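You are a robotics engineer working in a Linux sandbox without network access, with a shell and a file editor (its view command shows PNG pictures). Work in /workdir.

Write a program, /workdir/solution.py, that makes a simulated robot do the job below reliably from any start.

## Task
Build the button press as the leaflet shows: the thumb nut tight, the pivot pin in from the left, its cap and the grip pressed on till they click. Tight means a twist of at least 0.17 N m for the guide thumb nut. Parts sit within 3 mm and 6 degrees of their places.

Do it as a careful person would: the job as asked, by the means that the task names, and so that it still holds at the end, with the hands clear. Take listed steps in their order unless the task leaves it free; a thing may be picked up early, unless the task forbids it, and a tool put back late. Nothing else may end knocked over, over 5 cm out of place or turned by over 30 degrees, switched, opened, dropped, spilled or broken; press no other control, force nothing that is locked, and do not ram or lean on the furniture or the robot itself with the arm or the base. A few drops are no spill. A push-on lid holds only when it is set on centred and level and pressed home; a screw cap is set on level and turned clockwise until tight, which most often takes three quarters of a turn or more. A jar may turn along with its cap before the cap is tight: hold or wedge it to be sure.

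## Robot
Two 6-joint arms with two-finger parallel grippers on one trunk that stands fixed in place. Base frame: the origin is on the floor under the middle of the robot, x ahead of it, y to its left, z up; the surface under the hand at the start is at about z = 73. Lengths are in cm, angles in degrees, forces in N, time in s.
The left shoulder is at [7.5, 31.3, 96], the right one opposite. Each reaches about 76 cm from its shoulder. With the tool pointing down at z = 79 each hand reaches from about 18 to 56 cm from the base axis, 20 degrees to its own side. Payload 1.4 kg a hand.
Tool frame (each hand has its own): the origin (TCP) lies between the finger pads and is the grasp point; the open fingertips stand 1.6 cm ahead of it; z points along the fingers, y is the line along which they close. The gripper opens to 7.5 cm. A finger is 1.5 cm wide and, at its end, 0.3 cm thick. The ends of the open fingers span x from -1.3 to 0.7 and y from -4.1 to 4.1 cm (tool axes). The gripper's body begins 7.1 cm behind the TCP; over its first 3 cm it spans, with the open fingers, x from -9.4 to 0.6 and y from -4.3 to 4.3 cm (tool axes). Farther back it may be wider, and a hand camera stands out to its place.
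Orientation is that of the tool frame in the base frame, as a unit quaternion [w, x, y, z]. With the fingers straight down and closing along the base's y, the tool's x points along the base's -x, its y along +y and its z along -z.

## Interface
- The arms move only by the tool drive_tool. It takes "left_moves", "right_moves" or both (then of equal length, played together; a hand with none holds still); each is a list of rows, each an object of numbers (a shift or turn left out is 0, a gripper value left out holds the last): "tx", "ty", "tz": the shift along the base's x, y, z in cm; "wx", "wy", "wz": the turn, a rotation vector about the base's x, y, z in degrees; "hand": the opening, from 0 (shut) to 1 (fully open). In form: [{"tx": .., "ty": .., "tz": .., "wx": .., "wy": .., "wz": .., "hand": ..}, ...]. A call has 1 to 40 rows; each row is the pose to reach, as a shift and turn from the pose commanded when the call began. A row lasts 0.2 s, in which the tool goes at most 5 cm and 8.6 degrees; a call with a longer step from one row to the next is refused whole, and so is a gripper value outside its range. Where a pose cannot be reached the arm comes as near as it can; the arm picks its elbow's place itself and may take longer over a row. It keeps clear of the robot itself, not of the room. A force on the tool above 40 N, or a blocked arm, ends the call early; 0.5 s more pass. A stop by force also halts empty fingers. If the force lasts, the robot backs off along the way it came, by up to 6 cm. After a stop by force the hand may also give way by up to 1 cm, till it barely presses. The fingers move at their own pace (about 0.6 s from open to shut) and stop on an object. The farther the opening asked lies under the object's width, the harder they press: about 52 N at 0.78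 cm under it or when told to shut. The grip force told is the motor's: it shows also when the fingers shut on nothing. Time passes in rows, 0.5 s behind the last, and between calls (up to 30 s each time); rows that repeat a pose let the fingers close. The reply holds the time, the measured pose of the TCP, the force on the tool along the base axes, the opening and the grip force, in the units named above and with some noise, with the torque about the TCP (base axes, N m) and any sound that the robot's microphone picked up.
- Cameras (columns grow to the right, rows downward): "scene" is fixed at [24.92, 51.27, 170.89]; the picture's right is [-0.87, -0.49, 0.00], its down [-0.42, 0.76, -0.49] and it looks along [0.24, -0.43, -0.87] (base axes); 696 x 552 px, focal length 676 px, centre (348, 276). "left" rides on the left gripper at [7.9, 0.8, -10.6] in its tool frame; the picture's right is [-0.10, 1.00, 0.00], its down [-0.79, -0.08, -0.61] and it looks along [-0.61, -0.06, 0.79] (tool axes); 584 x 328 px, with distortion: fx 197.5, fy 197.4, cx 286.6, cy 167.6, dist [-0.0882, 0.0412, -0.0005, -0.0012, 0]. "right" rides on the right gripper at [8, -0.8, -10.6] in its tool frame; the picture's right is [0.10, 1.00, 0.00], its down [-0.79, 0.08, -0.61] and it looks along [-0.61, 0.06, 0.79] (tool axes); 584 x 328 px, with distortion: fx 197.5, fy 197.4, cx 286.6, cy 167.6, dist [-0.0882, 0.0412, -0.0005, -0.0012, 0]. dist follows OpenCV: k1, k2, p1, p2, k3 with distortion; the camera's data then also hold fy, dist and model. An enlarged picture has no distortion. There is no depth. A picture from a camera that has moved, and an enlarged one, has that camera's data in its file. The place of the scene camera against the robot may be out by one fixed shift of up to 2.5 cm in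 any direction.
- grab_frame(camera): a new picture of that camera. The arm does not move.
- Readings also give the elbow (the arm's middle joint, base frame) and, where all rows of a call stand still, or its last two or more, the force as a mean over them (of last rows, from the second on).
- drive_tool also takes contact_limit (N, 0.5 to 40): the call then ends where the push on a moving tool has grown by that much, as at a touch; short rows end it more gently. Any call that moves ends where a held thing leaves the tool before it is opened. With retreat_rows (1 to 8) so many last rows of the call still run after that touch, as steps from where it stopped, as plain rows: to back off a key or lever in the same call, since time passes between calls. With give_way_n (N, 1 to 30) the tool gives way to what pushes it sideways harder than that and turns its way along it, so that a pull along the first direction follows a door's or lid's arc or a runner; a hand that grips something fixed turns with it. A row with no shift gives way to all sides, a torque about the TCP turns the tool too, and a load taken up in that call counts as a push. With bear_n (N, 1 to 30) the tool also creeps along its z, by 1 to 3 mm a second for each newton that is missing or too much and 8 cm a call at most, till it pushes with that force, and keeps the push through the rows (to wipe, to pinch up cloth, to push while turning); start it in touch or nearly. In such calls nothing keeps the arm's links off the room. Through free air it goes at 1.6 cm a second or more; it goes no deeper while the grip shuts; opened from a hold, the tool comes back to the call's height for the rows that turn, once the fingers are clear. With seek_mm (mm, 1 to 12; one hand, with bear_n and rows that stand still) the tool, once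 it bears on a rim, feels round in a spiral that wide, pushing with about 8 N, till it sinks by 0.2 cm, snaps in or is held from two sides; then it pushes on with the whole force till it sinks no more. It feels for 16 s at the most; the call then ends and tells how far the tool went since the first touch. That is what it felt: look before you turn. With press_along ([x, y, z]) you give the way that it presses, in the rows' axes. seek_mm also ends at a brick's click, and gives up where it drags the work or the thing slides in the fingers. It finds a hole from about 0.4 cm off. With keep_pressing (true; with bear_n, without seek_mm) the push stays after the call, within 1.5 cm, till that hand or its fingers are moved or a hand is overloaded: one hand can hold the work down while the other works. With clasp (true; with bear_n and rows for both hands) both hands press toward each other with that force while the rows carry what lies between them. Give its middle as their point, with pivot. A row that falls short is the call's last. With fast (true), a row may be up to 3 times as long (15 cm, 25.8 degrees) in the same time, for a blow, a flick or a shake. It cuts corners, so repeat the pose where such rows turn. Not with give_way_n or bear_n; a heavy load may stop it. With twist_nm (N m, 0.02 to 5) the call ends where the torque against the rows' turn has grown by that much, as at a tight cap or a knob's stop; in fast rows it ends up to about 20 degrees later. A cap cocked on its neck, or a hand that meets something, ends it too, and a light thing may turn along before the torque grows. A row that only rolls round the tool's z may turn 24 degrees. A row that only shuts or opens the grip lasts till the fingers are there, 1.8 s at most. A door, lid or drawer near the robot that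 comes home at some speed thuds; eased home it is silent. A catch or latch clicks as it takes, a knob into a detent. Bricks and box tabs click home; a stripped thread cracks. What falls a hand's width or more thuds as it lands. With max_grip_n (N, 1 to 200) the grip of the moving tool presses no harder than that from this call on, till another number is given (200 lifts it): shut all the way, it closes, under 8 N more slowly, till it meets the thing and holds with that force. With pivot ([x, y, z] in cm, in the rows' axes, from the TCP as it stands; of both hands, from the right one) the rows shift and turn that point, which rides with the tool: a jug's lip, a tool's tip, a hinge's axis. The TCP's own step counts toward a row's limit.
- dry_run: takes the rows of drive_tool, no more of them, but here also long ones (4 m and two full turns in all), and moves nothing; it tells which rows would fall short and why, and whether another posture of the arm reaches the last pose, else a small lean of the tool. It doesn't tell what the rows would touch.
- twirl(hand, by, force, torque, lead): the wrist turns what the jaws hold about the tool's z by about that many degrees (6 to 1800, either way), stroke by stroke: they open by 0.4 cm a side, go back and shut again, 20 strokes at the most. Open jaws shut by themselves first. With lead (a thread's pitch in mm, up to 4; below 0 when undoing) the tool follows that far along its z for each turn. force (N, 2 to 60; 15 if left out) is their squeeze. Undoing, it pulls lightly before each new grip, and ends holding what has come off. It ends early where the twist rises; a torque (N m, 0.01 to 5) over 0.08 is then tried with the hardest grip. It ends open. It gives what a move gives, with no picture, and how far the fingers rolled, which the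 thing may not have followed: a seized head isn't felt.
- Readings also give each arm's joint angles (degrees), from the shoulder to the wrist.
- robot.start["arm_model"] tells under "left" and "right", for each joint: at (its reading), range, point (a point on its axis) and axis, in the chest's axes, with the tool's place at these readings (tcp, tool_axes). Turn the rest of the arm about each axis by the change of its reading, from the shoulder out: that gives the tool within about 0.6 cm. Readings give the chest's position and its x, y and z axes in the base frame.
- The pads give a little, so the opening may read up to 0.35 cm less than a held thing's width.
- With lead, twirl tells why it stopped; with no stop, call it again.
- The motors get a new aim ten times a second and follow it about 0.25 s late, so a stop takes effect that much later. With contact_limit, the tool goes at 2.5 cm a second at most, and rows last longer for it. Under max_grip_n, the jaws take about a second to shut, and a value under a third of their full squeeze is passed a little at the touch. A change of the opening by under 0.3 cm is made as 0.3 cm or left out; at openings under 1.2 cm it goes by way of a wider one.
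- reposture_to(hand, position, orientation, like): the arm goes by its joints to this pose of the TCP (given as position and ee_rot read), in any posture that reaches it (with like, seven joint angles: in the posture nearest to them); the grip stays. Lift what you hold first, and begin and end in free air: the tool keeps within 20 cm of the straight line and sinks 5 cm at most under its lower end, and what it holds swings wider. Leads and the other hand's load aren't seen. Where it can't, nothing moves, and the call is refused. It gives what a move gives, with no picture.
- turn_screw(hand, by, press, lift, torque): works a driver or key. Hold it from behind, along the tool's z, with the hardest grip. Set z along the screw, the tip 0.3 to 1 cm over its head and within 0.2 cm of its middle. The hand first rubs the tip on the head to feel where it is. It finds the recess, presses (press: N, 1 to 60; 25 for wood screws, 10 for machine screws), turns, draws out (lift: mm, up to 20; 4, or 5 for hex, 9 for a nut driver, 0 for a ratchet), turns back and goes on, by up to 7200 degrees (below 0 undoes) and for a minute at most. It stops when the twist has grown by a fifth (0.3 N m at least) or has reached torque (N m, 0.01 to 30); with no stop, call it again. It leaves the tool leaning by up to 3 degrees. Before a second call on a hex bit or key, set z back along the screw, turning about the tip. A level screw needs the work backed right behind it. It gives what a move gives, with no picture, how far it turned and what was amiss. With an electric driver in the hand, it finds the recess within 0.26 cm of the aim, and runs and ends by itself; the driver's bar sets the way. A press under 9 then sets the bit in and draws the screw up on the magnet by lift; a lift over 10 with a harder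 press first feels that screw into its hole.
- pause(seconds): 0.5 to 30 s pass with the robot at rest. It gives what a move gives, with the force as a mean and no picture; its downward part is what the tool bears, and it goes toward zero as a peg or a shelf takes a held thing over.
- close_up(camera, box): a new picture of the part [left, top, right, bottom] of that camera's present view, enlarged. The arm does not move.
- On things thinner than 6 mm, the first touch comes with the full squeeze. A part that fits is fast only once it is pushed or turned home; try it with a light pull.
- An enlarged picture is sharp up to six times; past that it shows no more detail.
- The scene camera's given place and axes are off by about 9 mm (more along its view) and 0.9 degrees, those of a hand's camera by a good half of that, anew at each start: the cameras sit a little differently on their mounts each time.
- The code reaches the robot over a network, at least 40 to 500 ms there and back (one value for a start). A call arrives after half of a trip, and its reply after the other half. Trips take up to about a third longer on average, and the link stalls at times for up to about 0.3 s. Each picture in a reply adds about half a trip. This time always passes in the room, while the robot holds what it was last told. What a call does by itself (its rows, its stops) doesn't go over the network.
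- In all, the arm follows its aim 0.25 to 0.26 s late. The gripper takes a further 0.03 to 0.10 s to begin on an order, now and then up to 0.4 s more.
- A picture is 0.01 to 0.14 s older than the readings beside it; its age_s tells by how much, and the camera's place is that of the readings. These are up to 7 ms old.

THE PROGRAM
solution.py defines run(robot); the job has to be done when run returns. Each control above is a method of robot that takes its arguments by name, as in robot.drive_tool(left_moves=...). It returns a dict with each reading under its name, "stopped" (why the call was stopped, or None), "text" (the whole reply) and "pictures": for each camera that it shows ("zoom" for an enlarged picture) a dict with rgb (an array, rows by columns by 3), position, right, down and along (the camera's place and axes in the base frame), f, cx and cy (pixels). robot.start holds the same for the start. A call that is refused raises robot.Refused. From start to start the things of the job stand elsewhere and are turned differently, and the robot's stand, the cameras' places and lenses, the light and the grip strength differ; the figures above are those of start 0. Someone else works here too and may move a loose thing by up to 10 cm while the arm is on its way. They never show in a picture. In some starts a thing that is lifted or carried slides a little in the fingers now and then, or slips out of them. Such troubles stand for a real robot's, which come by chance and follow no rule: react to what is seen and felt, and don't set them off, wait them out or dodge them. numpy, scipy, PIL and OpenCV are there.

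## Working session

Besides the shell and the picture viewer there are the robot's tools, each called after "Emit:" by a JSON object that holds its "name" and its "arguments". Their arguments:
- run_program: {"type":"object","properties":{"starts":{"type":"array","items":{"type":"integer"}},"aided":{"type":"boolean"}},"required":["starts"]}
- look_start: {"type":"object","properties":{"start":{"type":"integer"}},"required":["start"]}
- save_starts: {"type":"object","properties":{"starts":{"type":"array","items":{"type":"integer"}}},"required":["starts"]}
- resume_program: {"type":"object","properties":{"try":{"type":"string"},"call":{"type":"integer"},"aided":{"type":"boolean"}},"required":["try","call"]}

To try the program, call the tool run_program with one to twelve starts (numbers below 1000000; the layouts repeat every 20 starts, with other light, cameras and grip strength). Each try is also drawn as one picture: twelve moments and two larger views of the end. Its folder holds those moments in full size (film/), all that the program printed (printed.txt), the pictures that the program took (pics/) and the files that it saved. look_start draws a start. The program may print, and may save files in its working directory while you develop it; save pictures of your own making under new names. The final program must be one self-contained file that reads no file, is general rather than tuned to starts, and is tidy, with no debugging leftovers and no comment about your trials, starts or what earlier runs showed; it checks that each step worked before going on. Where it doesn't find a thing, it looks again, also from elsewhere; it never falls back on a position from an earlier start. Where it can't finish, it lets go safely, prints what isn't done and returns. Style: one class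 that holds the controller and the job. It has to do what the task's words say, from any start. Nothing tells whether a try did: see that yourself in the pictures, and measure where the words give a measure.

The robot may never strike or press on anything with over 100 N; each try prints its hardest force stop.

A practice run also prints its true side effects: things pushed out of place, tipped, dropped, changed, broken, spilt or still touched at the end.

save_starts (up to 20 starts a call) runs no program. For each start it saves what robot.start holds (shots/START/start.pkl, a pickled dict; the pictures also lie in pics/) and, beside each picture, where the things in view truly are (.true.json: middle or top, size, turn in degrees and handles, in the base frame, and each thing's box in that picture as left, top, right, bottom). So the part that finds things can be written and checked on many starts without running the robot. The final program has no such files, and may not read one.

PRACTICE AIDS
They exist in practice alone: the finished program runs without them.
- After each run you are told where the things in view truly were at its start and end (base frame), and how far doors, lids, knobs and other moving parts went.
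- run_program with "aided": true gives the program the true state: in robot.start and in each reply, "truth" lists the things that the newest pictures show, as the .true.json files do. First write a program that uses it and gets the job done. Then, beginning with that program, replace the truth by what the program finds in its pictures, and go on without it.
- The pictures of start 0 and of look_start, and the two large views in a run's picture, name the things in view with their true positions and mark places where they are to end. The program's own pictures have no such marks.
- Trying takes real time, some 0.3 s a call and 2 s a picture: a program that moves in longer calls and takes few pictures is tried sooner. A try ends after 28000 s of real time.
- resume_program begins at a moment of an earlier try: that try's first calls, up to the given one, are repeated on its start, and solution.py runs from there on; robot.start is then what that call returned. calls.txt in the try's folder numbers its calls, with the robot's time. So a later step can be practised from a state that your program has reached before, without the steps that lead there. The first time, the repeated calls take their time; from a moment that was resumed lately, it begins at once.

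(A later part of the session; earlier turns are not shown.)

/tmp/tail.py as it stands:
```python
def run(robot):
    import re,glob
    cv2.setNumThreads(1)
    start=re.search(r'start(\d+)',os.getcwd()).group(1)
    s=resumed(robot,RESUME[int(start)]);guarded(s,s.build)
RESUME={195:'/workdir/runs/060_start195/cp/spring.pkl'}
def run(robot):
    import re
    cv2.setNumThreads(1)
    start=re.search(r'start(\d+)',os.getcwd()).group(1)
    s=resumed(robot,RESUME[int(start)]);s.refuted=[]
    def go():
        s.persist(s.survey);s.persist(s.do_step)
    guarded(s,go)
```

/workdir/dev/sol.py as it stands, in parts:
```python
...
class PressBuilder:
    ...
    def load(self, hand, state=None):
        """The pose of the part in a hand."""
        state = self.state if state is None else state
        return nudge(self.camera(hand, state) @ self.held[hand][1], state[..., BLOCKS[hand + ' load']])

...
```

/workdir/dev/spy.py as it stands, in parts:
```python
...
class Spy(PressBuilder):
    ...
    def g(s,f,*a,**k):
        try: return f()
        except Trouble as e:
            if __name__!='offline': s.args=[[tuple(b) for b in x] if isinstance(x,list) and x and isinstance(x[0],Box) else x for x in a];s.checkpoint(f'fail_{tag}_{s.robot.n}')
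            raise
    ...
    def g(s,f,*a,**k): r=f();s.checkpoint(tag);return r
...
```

Emit:
{"name": "save_starts", "arguments": {"starts": [580,581,582,583,584,585,586,587,588,589,590,591,592,593,594,595,596,597,598,599]}}

```text
shots/580: start.pkl, pics/000_scene.true.json, pics/000_right.true.json, pics/000_left.true.json
shots/581: start.pkl, pics/000_scene.true.json, pics/000_right.true.json, pics/000_left.true.json
shots/582: start.pkl, pics/000_scene.true.json, pics/000_right.true.json, pics/000_left.true.json
shots/583: start.pkl, pics/000_scene.true.json, pics/000_right.true.json, pics/000_left.true.json
shots/584: start.pkl, pics/000_scene.true.json, pics/000_right.true.json, pics/000_left.true.json
shots/585: start.pkl, pics/000_scene.true.json, pics/000_right.true.json, pics/000_left.true.json
shots/586: start.pkl, pics/000_scene.true.json, pics/000_right.true.json, pics/000_left.true.json
shots/587: start.pkl, pics/000_scene.true.json, pics/000_right.true.json, pics/000_left.true.json
shots/588: start.pkl, pics/000_scene.true.json, pics/000_right.true.json, pics/000_left.true.json
shots/589: start.pkl, pics/000_scene.true.json, pics/000_right.true.json, pics/000_left.true.json
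shots/590: start.pkl, pics/000_scene.true.json, pics/000_right.true.json, pics/000_left.true.json
shots/591: start.pkl, pics/000_scene.true.json, pics/000_right.true.json, pics/000_left.true.json
shots/592: start.pkl, pics/000_scene.true.json, pics/000_right.true.json, pics/000_left.true.json
shots/593: start.pkl, pics/000_scene.true.json, pics/000_right.true.json, pics/000_left.true.json
shots/594: start.pkl, pics/000_scene.true.json, pics/000_right.true.json, pics/000_left.true.json
shots/595: start.pkl, pics/000_scene.true.json, pics/000_right.true.json, pics/000_left.true.json
shots/596: start.pkl, pics/000_scene.true.json, pics/000_right.true.json, pics/000_left.true.json
shots/597: start.pkl, pics/000_scene.true.json, pics/000_right.true.json, pics/000_left.true.json
shots/598: start.pkl, pics/000_scene.true.json, pics/000_right.true.json, pics/000_left.true.json
shots/599: start.pkl, pics/000_scene.true.json, pics/000_right.true.json, pics/000_left.true.json
```

```bash
cd /workdir; ls; ls src dev | head -100; wc -l src/* solution.py; df -h . | tail -1; ls runs | tail -5
```

```text
build.py
dev
pics
res.sh
runs
shots
solution.py
src
start0
dev:
__pycache__
ba.py
ba2.py
base.py
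ed.py
emu.py
ends.py
flag
full.py
full2.py
geom.py
kin.py
lay.py
mont.py
off.py
plot.py
probe.py
res.py
selfc.py
show.py
sol.py
spy.py
surv.py
t1.py
t10.py
t11.py
t12.py
t13.py
t14.py
t15.py
t16.py
t17.py
t18.py
t19.py
t2.py
t3.py
t4.py
t5.py
t6.py
t7.py
t7b.py
t8.py
t9.py
t_.py
t_seat.py
views.py
vis.py

src:
a_space.py
b_vision.py
c_things.py
d_core.py
e_find.py
f_parts.py
g_haul.py
h_job.py
   253 src/a_space.py
   325 src/b_vision.py
   322 src/c_things.py
   695 src/d_core.py
   315 src/e_find.py
   596 src/f_parts.py
   154 src/g_haul.py
   398 src/h_job.py
  3224 solution.py
  6282 total
/dev/vda        252G   23G   60G  28% /
079_start134
079_start168
079_start18
079_start250
079_start301
```

```bash
cd /workdir; cat build.py; cat dev/t12.py; cat dev/ends.py; cat /tmp/ends74.txt | head -3
```

```text
#!/usr/bin/env python3
"""build.py [tail.py]: src/*.py -> dev/sol.py and solution.py (with the dev tail if given)"""
import sys,glob
code=''.join(open(f).read() for f in sorted(glob.glob('/workdir/src/*.py')))
open('/workdir/dev/sol.py','w').write(code)
if len(sys.argv)>1: code+='\n\n'+open('/workdir/dev/spy.py').read()+'\n'+open(sys.argv[1]).read()
open('/workdir/solution.py','w').write(code)
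import numpy as np,glob,re,json,pickle
from sol import *
np.set_printoptions(precision=2,suppress=True,linewidth=170)
cams={}
for f in glob.glob('../runs/*/pics/000_scene.json')+glob.glob('../shots/*/pics/*scene.json'):
    m=re.search(r'start(\d+)|shots/(\d+)',f);n=int(m.group(1) or m.group(2));cams[n]=json.load(open(f))
print(len(cams))
class B(PressBuilder):
    def __init__(s): s.gap={h:7.5 for h in SIDE}
b=B()
def share(hand,q,eye,points=np.r_[WORK_AREA[::4]+Z,WORK_AREA[::8]+20*Z]): return hidden(points,eye,shadow_of(b.arm_boxes(hand,q,0))['solids'],.5).mean()
HOMEP=np.array([(x,y,z) for x in (40,47,54,61) for y in (-22,-15,-8,-1) for z in (76,85,95.)])
if __name__=='__main__':
    rows=[]
    for n,c in cams.items():
        eye=np.array(c['position']);r=[]
        for hand in SIDE:
            ch=[np.r_[s*SIDE[hand],FOLDED] for s in (55,70,85,100)]
            sh=np.array([share(hand,q,eye) for q in ch]);i=np.argmin(sh+.02*np.arange(4));r.append((sh[i],i,share(hand,ch[i],eye,HOMEP),sh))
        rows.append((r[0][0]+r[1][0],n,eye,r))
    rows.sort(key=lambda r:-r[0])
    for t,n,eye,r in rows[:25]: print(n,eye.round(),round(t,2),'home',round(r[0][2]+r[1][2],2),r[0][3],r[1][3])
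    E=np.array([r[2] for r in rows]);d=E-[48,0,73];print(E.min(0),E.max(0))
    az=np.degrees(np.arctan2(d[:,1],-d[:,0]));el=np.degrees(np.arctan2(d[:,2],np.hypot(*d[:,:2].T)));print(np.percentile(az,[0,5,25,50,75,95,100]),np.percentile(el,[0,5,25,50,75,95,100]),np.percentile(np.linalg.norm(d,axis=1),[0,50,100]))
    np.save('/tmp/eyes.npy',E)
    im=np.full((500,900,3),255,np.uint8)
    for (t,n,eye,r),a,e in zip(rows,az,el): cv2.circle(im,(int(450-a*4),int(500-e*5.5)),2+int(t*20),(0,0,255) if t>.1 else (0,0,0),1)
    cv2.imwrite('/tmp/a.png',im)
"""end states as printed by run_program: offsets of each part from its seat, in the frame's axes"""
import numpy as np,sys
names='frame die bush spring ram lever pin guide cap grip nut'.split()
seat=dict(frame=(1.75,4.25,85.1),die=(0,0,78.9),bush=(0,0,89.5),spring=(0,0,92.5),ram=(0,0,89.7),lever=(0,-2.05,95.7),pin=(-.1,5.5,95.7),
          guide=(6.29,0,79.8),cap=(2.82,5.5,95.7),grip=(0,-10.95,95.6),nut=(6.64,0,80.2))
def check(start,text):
    P=np.array(text.split(),float).reshape(11,4);S=np.array([seat[n] for n in names])
    best=None
    for yaw in P[0,3]+np.linspace(-.5,.5,21):   # the printed turn is rounded to a degree
        a=np.radians(yaw);R=np.array([[np.cos(a),-np.sin(a)],[np.sin(a),np.cos(a)]])
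        L=(P[:,:2]-P[0,:2])@R+S[0,:2];e=np.c_[L,P[:,2]]-S
        c=(e[[1,2,6,10],:2]**2).sum()
        if best is None or c<best[0]: best=c,e
    d=np.linalg.norm(best[1],axis=1)*10
    t=[(P[i,3]-P[0,3]-o+90)%180-90 for i,o in((5,0),(6,90),(7,0),(8,90))]
    print(start,'mm:',' '.join(f'{n} {v:.1f}' for n,v in zip(names[1:],d[1:])),'| worst',names[d.argmax()],round(d.max(),1),'| deg',np.abs(t).max())
if __name__=='__main__':
    for line in open(sys.argv[1]):
        if line.strip(): check(*line.split(':'))
289: 47.9 -10.8 85.1 -88 43.6 -9.2 78.9 59 43.6 -9.3 89.5 -104 43.5 -9.3 92.5 -129 43.5 -9.3 89.7 -78 41.7 -9.4 95.7 -88 49.2 -8.9 95.7 2 43.8 -15.5 79.8 -88 49.3 -11.9 95.7 2 32.7 -9.6 95.6 98 43.9 -15.8 80.2 169
290: 47.6 -8.0 85.1 -82 43.1 -7.0 78.9 -73 43.1 -7.0 89.5 96 43.0 -7.0 92.5 126 43.1 -7.0 89.7 -165 41.2 -7.1 95.7 -82 48.6 -6.0 95.7 8 44.1 -13.1 79.8 -81 49.0 -8.9 95.7 8 32.2 -8.5 95.6 -83 44.1 -13.5 80.2 30
291: 48.5 -10.7 85.1 -90 44.3 -8.9 78.9 -151 44.2 -8.9 89.5 152 44.1 -8.8 92.5 -57 44.2 -8.9 89.7 -92 42.3 -9.0 95.7 -90 49.8 -8.9 95.7 180 44.2 -15.2 79.8 -91 49.8 -11.8 95.7 0 33.3 -8.9 95.6 -91 44.2 -15.5 80.2 -107
```

```bash
cd /workdir; python build.py; python /tmp/lint.py; awk 'length>130' solution.py | wc -l; cp -r src /tmp/src_080; cp solution.py /tmp/solution_080.py; wc solution.py; grep -n "print(" solution.py; cd dev; timeout 500 python t12.py
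```

```text
unused ['__init__']
unused local arm_balls shoulder
unused local arm_balls cuff
unused local arm_balls crook
unused local lathe inset
unused local lathe slope
unused local make_view total
unused local frame_shape far
unused local finger_shape tip
unused local finger_shape knee
unused local finger_shape root
unused local finger_shape side
unused local finger_edges lines
unused local corners_of signs
unused local core_of steps
unused local see_frame eye
unused local load_balls radius
unused local advance gain
unused local paced marks
unused local trace marks
unused local out_of_sight points
unused local out_of_sight eye
unused local see_surroundings edge
unused local match_at half
unused local identify shown
unused local identify ground
unused local missing known
unused local spots grid
unused local plan axes
unused local lean_in back
unused local lean_in lean
unused local lay aim
unused local haul_way marks
unused local put_grip aim
attrs set()
0
  3058  20864 166777 solution.py
2962:        print('Trying again, as', trouble)
3050:            print('Stopped, as', trouble)
3053:        print('Not done: ' + ', '.join(self.to_do()) if self.to_do() else 'The press is built.')
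411Traceback (most recent call last):
  File "/workdir/dev/t12.py", line 18, in <module>
    ch=[np.r_[s*SIDE[hand],FOLDED] for s in (55,70,85,100)]
                           ^^^^^^
NameError: name 'FOLDED' is not defined
```

```bash
cd /workdir; cat src/h_job.py
```

```text
    # ------------------------------------------------------------ the steps of the leaflet

    def leave(self, hand, seat):
        """Makes sure that the held part is at its seat, and leaves it there."""
        self.sight(hand, seat, self.off_seat(hand, seat)[2])
        if np.hypot(*self.off_seat(hand, seat)[:2]) > .5:
            raise Trouble(f'the {self.held[hand][0]} is beside its place')
        self.release(hand)

    def release(self, hand):
        name = self.held[hand][0]
        self.let_go(hand)
        self.seated[name] = inverse(self.frame()) @ self.work() @ PARTS[name].seat
        self.slide(hand, self.tool(hand) @ shift(0, 0, -2.5), .6)

    def insert(self, name):
        """Puts a part into its hole or over its stud."""
        hand, seat = self.fetch(name)
        self.approach(hand, seat, PARTS[name].depth)
        self.enter(hand, seat, PARTS[name].depth)
        if not self.lower(hand, seat, RELEASE.get(name, 0.), 4, twist=4 * (name == 'guide')):
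            raise Trouble(f'the {name} sticks')
        self.leave(hand, seat)

    def put_spring(self, name):
        hand, seat = self.fetch(name)
        self.approach(hand, seat, 0)
        self.lay(hand, seat, .2, .7)
        self.lower(hand, seat, 0, 1, 1.5)
        self.leave(hand, seat)

    def put_ram(self, name):
        """The ram passes through the spring, wherever that stands, and takes it along to the bush's bore."""
        hand, seat = self.fetch(name)
        self.focus_on('spring')
        self.approach(hand, seat, PARTS[name].depth)
        self.align(hand, seat, 10.2, .15)
        for _ in range(4):
            self.align(hand, seat, 9.5, .07)
            inward = np.clip(between(self.work() @ seat, self.frame() @ seat)[:2], -.3, .3)
            keys = (3, .3, 8.8, 0), (3, 1, 8.3, .5), (1, 1, 8.3, .5)
            off = self.stroke(hand, seat, [(rows, *share * inward, z, 0, 0, 0, 0, 0, -press) for rows, share, z, press in keys])
            if 8.5 < off[2] < 8.9 and np.hypot(*off[:2]) < .6:
                self.lower(hand, seat @ shift(*inward, 0), 8.2, 2, 1.)
            seen, off = self.sight(hand, seat, 8.2), self.off_seat(hand, seat)
            if seen and off[2] < 8.7 and np.hypot(*off[:2]) < .45:
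                break
            self.draw_back(hand, seat, 10.2)
            self.unsettle_focus(1)
            self.watch_seat(hand, seat, PARTS[name].depth, True)
        else:
            raise Trouble('the ram does not go into the spring')
        self.draw_back(hand, seat, 7.8)
        self.focus_on(None)
        self.align(hand, seat, 7.2, .07)
        self.stroke(hand, seat, [(5, 0, 0, 5.5, 0, 0, 0, 0, 0, -1.5)])
        if not self.lower(hand, seat, .3, 4, 2):
            raise Trouble('the ram sticks')
        self.leave(hand, seat)

    def put_lever(self, name):
        """The lever dips into the fork with one edge first, and is laid down with its hole in line with the fork's."""
        hand, seat = self.fetch(name)
        self.approach(hand, seat, PARTS[name].depth)

        def dip(side, keys):
            return self.stroke(hand, seat, [(rows, side * x, 0, z, 0, side * lean, 0, side * push, 0, -press)
                                            for rows, x, z, lean, push, press in keys])

        for side in (1, -1) * 3:
            self.align(hand, seat, 2.9, .08)
            off = dip(side, [(3, -.25, 2.9, 12, 0, 0), (4, -.25, 2.15, 12, 0, 1), (1, -.25, 2.15, 12, 0, 1)])
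            level = 2.15 - max(off[2] - 2.25, 0)
            off = dip(side, [(2, -.25, level, 12, 0, 1.5), (4, 0, level - .1, 12, 1.2, 1.5),
                             (5, 0, level - .4, 0, .6, 1), (2, 0, level - .5, 0, 0, 1)])
            if off[2] < 2.1 and abs(off[0]) < .4 and self.lower(hand, seat, .6, 2, 1.):
                self.lay(hand, seat, .14, 0)
                return self.leave(hand, seat)
            self.slide(hand, self.over_seat(hand, seat, 3.2), .4, free=False)
        raise Trouble('the lever does not go into the fork')

    def put_cap(self, name):
        """The left hand keeps the pin's head against the fork while the right one puts the cap on its end."""
        hand, seat = self.fetch(name)
        self.approach(hand, seat, PARTS[name].depth)
        self.align(hand, seat, 1.7, .1)
        across = self.frame()[:3, 0]
        self.brace('left', 'pin', across, 32)
        for _ in range(3):
            self.push('left', shift(.3 * across) @ self.tool('left'), PINCH, np.outer([2, 3.5, 3.5], across))
            backed = self.tool('left')
            self.enter(hand, seat, PARTS[name].depth)
            self.lower(hand, seat, .1)
            self.press(hand, -across, 'left', across, lambda force: force - 2, (12, 20, 27))
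            if not self.snapped():
                self.sight(hand, seat, 0)
            off = self.off_seat(hand, seat)
            if self.snapped() or max(np.hypot(*off[:2]), (backed - self.tool('left'))[:3, 3] @ across + off[2]) < .5:
                self.release(hand)
                return self.unhand('left')
            self.slide(hand, self.over_seat(hand, seat, 2), .4, free=False)
        raise Trouble('the cap does not go on the pin')

    def put_grip(self, name):
        """The rod gives way to the lightest touch, so the grip can't feel its way: it is aimed anew till it slides on."""
        hand, seat = self.fetch(name)
        mouth = PARTS[name].depth
        self.focus_on('lever')
        self.approach(hand, seat, mouth)
        for attempt in range(12):
            self.align(hand, seat, mouth + .35, .05)
            aim = self.random.normal(size=2) * .07 * (attempt > 1)
            height = self.stroke(hand, seat, [(rows, *aim, mouth - 1, 0, 0, 0, 0, 0, 0) for rows in (6, 2)])[2]
            if height < mouth - .45 and self.sight(hand, seat, height) and np.hypot(*self.off_seat(hand, seat)[:2]) < .5:
                self.lower(hand, seat, 0, 2)
            if self.off_seat(hand, seat)[2] < 1.5:
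                return self.leave(hand, seat)
            self.draw_back(hand, seat, mouth + .6)
            if attempt % 3 == 2:
                self.watch_seat(hand, seat, mouth, True)
        raise Trouble('the grip does not go on the rod')

    def unhand(self, hand):
        self.follow(hand, self.joints(hand)[None], free=False)
        self.set_gap(hand, self.gap[hand] + 1.4)
        self.slide(hand, self.tool(hand) @ shift(0, 0, -2.5), .6)

    def snap_cap(self):
        """Squeezes the pin's head and the cap in one hand. They barely fit, so one finger first leans on the head."""
        turns = tool_axes(*np.meshgrid([90, -90], np.arange(-60, 76, 5.))).reshape(-1, 3, 3)
        grasps = pose(turns, PIVOT + .2 * X) @ shift(-PINCH)
        worths = {hand: self.grasp_worth(hand, grasps, FULL_GAP, ['pin', 'cap', 'arm']) for hand in SIDE}
        hand, grasp = self.best_of(worths, grasps)
        side = -np.sign(grasp[0, 1])
        finger = shift(0, side * FULL_GAP / 2, FINGERTIP[2])
        start = grasp @ nudge(finger, np.array([0, .3 * side, -2.4, 10 * side, 0, 0])) @ inverse(finger)
        self.go_over(hand, start, FULL_GAP, 1.5)
        self.slide(hand, self.frame() @ start, .5)
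        self.see_frame(self.look(hand, apply(self.frame(), PIVOT), 7))
        self.settle(hand, self.frame() @ start, finger[:3, 3], within=.12)
        keys = [(4, .3, 1, 10, 0, 0), (3, -.2, 1, 10, 3, 0), (2, -.2, 1, 10, 3, 0),
                (5, -.2, .8, 0, 2.5, 0), (4, -.15, 0, 0, 1, 1.5)]
        self.trace(hand, self.frame() @ grasp @ finger, finger,
                   [(rows, 0, side * out, -back, side * lean, 0, 0, 0, -side * push, ahead)
                    for rows, out, back, lean, push, ahead in keys])
        if between(self.frame() @ grasp, self.tool(hand))[2] > -.8:
            self.follow(hand, self.joints(hand)[None], free=False)
            self.set_gap(hand, 0, max_grip_n=200)
            self.note(self.robot.pause(seconds=.5))
            self.set_gap(hand, FULL_GAP)
        self.slide(hand, self.tool(hand) @ shift(0, 0, -3), .5, free=False)
        return self.snapped()

    def snap_grip(self):
        """One hand pushes the grip along the rod while the other holds the base down, lest the frame tip."""
        back = -self.place_of('grip')[:3, 2]
        knob = self.seated['grip'] @ KNOB_GRASPS
        ends = []
        for hand in SIDE:
            pushes = self.grasp_worth(hand, knob, KNOB.width + 1.2, ['grip', 'arm'], back, 48)
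            holds = self.grasp_worth(OTHER[hand], BASE_HOLDS @ shift(0, 0, -.5), 0, ['arm'], -Z, 42)
            qs = self.reach(OTHER[hand], self.frame() @ BASE_HOLDS)[0]
            for i in np.argsort(-pushes)[:20]:
                boxes = self.arm_boxes(hand, self.reach(hand, self.frame() @ knob[i])[0])
                to_links = distance(arm_balls(OTHER[hand], qs), boxes).min(1) - LINK_RADIUS
                worth = holds * np.clip(np.minimum(self.room(OTHER[hand], qs, 0, boxes)[1], to_links) / 3, 0, 1)
                ends.append((pushes[i] + worth.max(), hand, knob[i], BASE_HOLDS[worth.argmax()]))
        _, hand, grasp, hold = max(ends, key=lambda end: end[0])
        helper = OTHER[hand]
        self.park(hand)
        self.go_over(helper, hold, 0, 2)
        self.slide(helper, self.frame() @ hold @ shift(0, 0, -.2), .5)
        self.push(helper, self.frame() @ hold, FINGERTIP, np.outer([1, 3, 3], -Z))
        self.go_over(hand, grasp, KNOB.width + 1.4, 2.5, False)
        self.close_on(hand, grasp, KNOB.width)
        self.press(hand, back, helper, -Z, lambda force: np.minimum(1.3 * force - 7, 29), (22, 27, 31, 35, 39, 43))
        self.unhand(hand)
        self.slide(helper, shift(0, 0, 2.5) @ self.tool(helper), .6)
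        return self.snapped()

    def grip_aside(self, anew):
        """How far the grip is seen beside the middle of the press."""
        self.see_seated('grip', anew)
        return apply(self.seated['grip'], middle_of('grip'))[0]

    def centre_lever(self):
        """The lever has play in the fork; fingers that close on its ball from both sides set it straight."""
        grasps = PARTS['grip'].seat @ KNOB_GRASPS
        grasps, aside = grasps[np.abs(grasps[:, 0, 1]) > .99], 0.
        for attempt in range(8):
            off, allowed = self.grip_aside(False), .11 + .02 * attempt
            if abs(off) < allowed + .06:
                off = (off + self.grip_aside(True)) / 2
            if abs(off) < allowed:
                return
            aside -= off * .5 * (attempt > 0)
            worths = {hand: self.grasp_worth(hand, grasps, KNOB.width + 2.2, ['grip', 'arm']) for hand in SIDE}
            hand, grasp = self.best_of(worths, shift(aside * X) @ grasps)
            self.park(OTHER[hand])
            self.go_over(hand, grasp, KNOB.width + 2.2, 2.5)
            self.close_on(hand, grasp, KNOB.width, 15)
            self.unhand(hand)
        raise Trouble('the lever does not stay straight')

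    def nut_strokes(self):
        """The hand, and its grasps on the nut from the start of a stroke to its end."""
        T, plans = self.frame() @ PARTS['nut'].seat @ shift(0, 0, .25), []
        for hand in SIDE:
            cost = self.costs(hand, 'nut', T, GRASPS['nut'], True)
            for count in range(4, 12):
                worst = np.max([np.roll(cost, -k, 1) for k in range(count + 1)], 0) + np.abs(TILTS)[:, None] / 90 - count / 6
                tilt, spin = np.unravel_index(worst.argmin(), worst.shape)
                plans.append((worst.min(), hand, TILTS[tilt], spin * 10 - 180 + np.arange(2 * count, -1, -1) * 5.))
        cost, hand, tilt, spins = min(plans, key=lambda plan: plan[0])
        if not np.isfinite(cost):
            raise Trouble('there is no room to turn the nut')
        return hand, inverse(self.frame()) @ T @ grasp_poses(PARTS['nut'], np.full(len(spins), tilt), spins)

    def tighten_nut(self):
        """Turns the nut down stroke by stroke till it twice stands a twist well over the one asked for."""
        hand, grasps = self.nut_strokes()
        wide = PARTS['nut'].width + .8
        self.go_over(hand, grasps[-1], wide + .4, 2.5)
        self.slide(hand, self.frame() @ grasps[-1], .6)
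        stops = 0
        for stroke in range(int(3600 / (5 * len(grasps)))):
            qs = self.reach(hand, self.frame() @ grasps)[0]
            back = forward(hand, self.aims_for(hand, np.r_[self.joints(hand)[None], qs[::-2], qs[:1]])[0])
            self.drive({hand: back}, {hand: np.r_[[wide] * (len(back) - 1), 0]}, max_grip_n=50 if stops else 25)
            if abs(self.gap[hand] - PARTS['nut'].width) > .45:
                break
            done = self.follow(hand, qs[1:], free=False, twist_nm=FIRM_TWIST if stops else .15)
            early = np.linalg.norm(between(self.frame() @ grasps[-1], self.tool(hand))[3:]) > 2.5 * len(grasps) - 5
            stops = 0 if done else stops + (early or not stops)
            if stops > 2:
                break
            if stroke % 8 == 7:
                self.see_frame(self.look(hand, apply(self.frame(), STUD), 9))
        self.unhand(hand)
        return stops > 2

    def see_seated(self, name, anew=False):
        """Looks at a part that was left at its seat and tells whether it sits well; one that is gone is forgotten."""
        part, marks = PARTS[name], apply(self.place_of(name), core_of(name))
        centre = np.array(part.hold) * [0, 1, 1]
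        point = apply(self.place_of(name), centre)
        marks = np.r_[[point], marks[distance(marks, boxes_at(self.frame(), FRAME_BOXES)) > .1]]
        slides = self.frame()[:3, 1] * (name == 'lever')  # how far its hole is off the fork's shows best from the side
        self.focus_on(name)
        sightings = 0
        for attempt in range(4):
            hand = self.view_from_near(point, marks, [*self.seated], anew or attempt > 0, slides)
            if not self.look_at_frame(hand, point, 15 if name == 'grip' else 9, 1.):
                self.check_frame()
                point = apply(self.place_of(name), centre)
            elif self.see_focus(hand, point, 3.5 + .2 * size_of(name), 1.2):
                sightings += 1
                off = between(part.seat, self.seated[name])
                well = -.6 < off[2] < SEATED_BELOW.get(name, .3) and np.hypot(*off[:2]) < SEATED_WITHIN.get(name, .25)
                if well or sightings > 1:
                    break
        self.focus_on(None)
        if not sightings:
            self.forget(name)
            raise Lost(f'the {name} is not at its place')
        return well

    def to_do(self):
        return [name for name in STEPS if name not in self.fast]

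    def clicked(self, name):
        return name in ('cap', 'grip') and name in self.seated and self.snapped()

    def do_step(self):
        """Puts the next part on, checks it and makes it fast."""
        name = self.to_do()[0]
        met = MEETS.get(name)
        if met and name not in self.seated and name in self.tried and not self.see_seated(met):
            self.fast.discard(met)
            return
        self.tried.add(name)
        if not (self.clicked(name) or name in self.seated and self.see_seated(name)):
            self.heard = ''
            dict(spring=self.put_spring, ram=self.put_ram, lever=self.put_lever, cap=self.put_cap,
                 grip=self.put_grip).get(name, self.insert)(name)
            if not (self.clicked(name) or self.see_seated(name)):
                raise Trouble(f'the {name} does not sit well')
        fasten = dict(nut=self.tighten_nut, cap=self.snap_cap, grip=self.snap_grip).get(name)
        if fasten and not self.clicked(name) and not fasten():
            raise Trouble(f'the {name} is not fast')
        if met:
            self.seated[met] = PARTS[met].seat
        if name == 'grip':
            self.park_both()
            self.centre_lever()
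            self.fast.discard('die')  # it only stands in its hole, so the snap may have jolted it
        self.fast.add(name)
        self.heard, self.failed = '', {hand: [] for hand in SIDE}

    def recover(self, trouble):
        print('Trying again, as', trouble)
        for hand in SIDE:
            self.failed[hand].append(self.tool(hand))
        self.free_hands()

    def free_hands(self):
        self.focus_on(None)
        for hand in SIDE:
            if hand in self.held and self.withdraw(hand):
                self.set_down(hand)
            elif self.gripping(hand):
                self.unhand(hand)

    def draw_back(self, hand, seat, height):
        """Moves the held part along a seat's axis to that height."""
        way = (self.work() @ seat)[:3, 2] * (height - self.off_seat(hand, seat)[2])
        self.slide(hand, shift(way) @ self.tool(hand), .4, free=False)
        self.check_load(hand)

    def withdraw(self, hand):
        """Draws the held part out of its seat, if it is in it; one that will not come out is left there."""
        name = self.held[hand][0]
        part = PARTS[name]
        for attempt in range(4):
            off = self.off_seat(hand, part.seat)
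            if np.hypot(*off[:2]) > 2.8 or not -1.5 < off[2] < part.depth + .7 * (not attempt):
                return True
            if attempt == 2:
                self.rock(hand, inverse(self.work()) @ self.load(hand), -4)
            self.draw_back(hand, part.seat, part.depth + 1)
        self.release(hand)
        return False

    def take_bearings(self):
        """Finds the frame and learns the arms' errors from it, which is void if it is moved meanwhile."""
        self.state, self.spread, self.frame_anchor = 0 * FIRST_DOUBT, np.diag(FIRST_DOUBT ** 2), None
        self.fixtures = [box_of((TABLE_FRONT, 120), (-40, 25), (TABLE, TABLE + 24))]  # the frame is somewhere in there
        self.park_both()
        self.find_frame()
        self.park_both()
        watched = self.see_frame(self.look('scene', apply(self.frame(), (1, 4, 10)), 20), 6.)
        self.see_surroundings()
        before = inverse(self.camera('scene')) @ self.frame()
        for hand in sorted(SIDE, key=lambda hand: -SIDE[hand] * self.frame()[1, 3]):
            self.calibrate(hand)
            self.park_both()
        self.check_frame()
        if watched and np.linalg.norm(between(self.camera('scene') @ before, self.frame())[[0, 1, 5]] * STANCE_CM) > 1.5:
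            raise Trouble('the frame has been moved')

    def get_ready(self):
        """Finds the frame, what stands around and the parts."""
        self.persist(self.take_bearings, remedy=self.park_both)
        self.see_surroundings()
        self.persist(self.survey)
        self.see_surroundings()

    def persist(self, task, *arguments, remedy=None):
        """Does a task, and after trouble frees the hands, looks around and tries again."""
        trouble = None
        for _ in range(6):
            try:
                if trouble:
                    self.recover(trouble)
                    (remedy or self.survey)()
                return task(*arguments)
            except Trouble as new:
                trouble = new
        raise trouble

    def assemble(self):
        """Does the steps in their order; the frame is brought home first, and again if someone moves it."""
        stance = np.zeros(3)
        for _ in range(2 * len(STEPS)):
            if not self.to_do():
                break
            self.persist(self.survey)
            if np.linalg.norm(stance_gap(stance, stance_of(self.frame())) * STANCE_CM) > 5 and 'lever' not in self.seated:
                with suppress(Trouble):
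                    self.bring_home()
                stance = stance_of(self.frame())
            self.persist(self.do_step)

    def build(self):
        try:
            self.get_ready()
            self.assemble()
        except Trouble as trouble:
            print('Stopped, as', trouble)
            with suppress(Trouble):
                self.free_hands()
        print('Not done: ' + ', '.join(self.to_do()) if self.to_do() else 'The press is built.')
        self.park_both()


def run(robot):
    PressBuilder(robot).build()
```

```bash
cd /workdir/dev; cat > t20.py <<'E'
import numpy as np,glob,re,json,cv2
rows=[]
for n in range(400,600):
    try: c=json.load(open(f'../shots/{n}/pics/000_scene.json'))
    except Exception as e: continue
    eye=np.array(c['position']);d=eye-[48,0,73]
    r=[n,np.degrees(np.arctan2(d[1],-d[0])),np.degrees(np.arctan2(d[2],np.hypot(*d[:2]))),np.linalg.norm(d)]
    for cam in('scene','left','right'):
        im=cv2.imread(f'../shots/{n}/pics/000_{cam}.png').astype(float)
        m=im.mean((0,1));g=im.mean(2)
        r+= [g.mean(),m[2]/m[0],np.median(np.abs(g-cv2.blur(g,(3,3))))]
    rows.append(r)
R=np.array(rows);np.set_printoptions(precision=2,suppress=True,linewidth=170)
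names='n az el dist sb scast sgrain lb lcast lgrain rb rcast rgrain'.split()
print(len(R))
for k in range(1,len(names)):
    o=np.argsort(R[:,k]);print(names[k],'low',[(int(R[i,0]),round(R[i,k],2)) for i in o[:3]],'high',[(int(R[i,0]),round(R[i,k],2)) for i in o[-3:]],'med',round(np.median(R[:,k]),2))
c=json.load(open('../runs/079_start301/pics/000_scene.json'));d=np.array(c['position'])-[48,0,73];print(np.degrees(np.arctan2(d[1],-d[0])),np.degrees(np.arctan2(d[2],np.hypot(*d[:2]))),np.linalg.norm(d))
o=np.argsort(R[:,2])[:14];print(R[o][:,:4])
E
python t20.py | sed 's/np.float64//g'
```

```text
200
az low [(400, (-93.79)), (480, (-91.74)), (432, (-91.11))] high [(531, (89.0)), (451, (89.65)), (410, (91.29))] med 33.31
el low [(596, (15.99)), (565, (17.82)), (585, (18.03))] high [(599, (75.59)), (481, (76.06)), (425, (76.31))] med 53.46
dist low [(543, (89.24)), (437, (93.19)), (569, (94.32))] high [(493, (182.66)), (502, (188.01)), (436, (188.94))] med 113.14
sb low [(525, (92.67)), (455, (94.54)), (492, (94.56))] high [(570, (155.51)), (575, (155.66)), (404, (162.47))] med 122.85
scast low [(437, (0.79)), (587, (0.8)), (443, (0.81))] high [(556, (1.17)), (546, (1.18)), (454, (1.18))] med 0.98
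sgrain low [(524, (0.44)), (494, (0.48)), (428, (0.48))] high [(593, (1.59)), (565, (1.67)), (566, (1.67))] med 0.93
lb low [(503, (91.88)), (559, (92.89)), (449, (100.8))] high [(448, (163.13)), (555, (166.42)), (592, (168.46))] med 127.09
lcast low [(419, (0.8)), (433, (0.82)), (491, (0.83))] high [(514, (1.14)), (545, (1.15)), (430, (1.16))] med 0.98
lgrain low [(478, (0.44)), (574, (0.44)), (408, (0.44))] high [(499, (1.56)), (500, (1.59)), (594, (1.59))] med 0.81
rb low [(489, (60.32)), (456, (90.92)), (451, (91.0))] high [(487, (174.95)), (510, (179.34)), (573, (182.08))] med 129.48
rcast low [(502, (0.81)), (510, (0.82)), (587, (0.84))] high [(466, (1.12)), (401, (1.13)), (557, (1.19))] med 0.97
rgrain low [(511, (0.44)), (406, (0.48)), (477, (0.48))] high [(464, (1.52)), (501, (1.52)), (423, (1.56))] med 0.91
-35.18128341806368 40.61819244861228 103.89925312532327
[[596.   -63.89  15.99 140.9 ]
 [565.    75.66  17.82 132.08]
 [585.   -68.22  18.03 133.81]
 [445.   -66.36  18.34 134.26]
 [405.   -62.27  18.59 134.66]
 [589.   -60.78  18.78 109.62]
 [505.    68.36  19.81 133.31]
 [463.    58.85  20.33  96.9 ]
 [439.   -66.38  21.48 140.19]
 [569.    63.31  21.83  94.32]
 [429.    62.65  22.88  94.79]
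 [437.    72.65  23.27  93.19]
 [543.    60.64  24.25  89.24]
 [593.   -64.71  25.81 107.55]]
```

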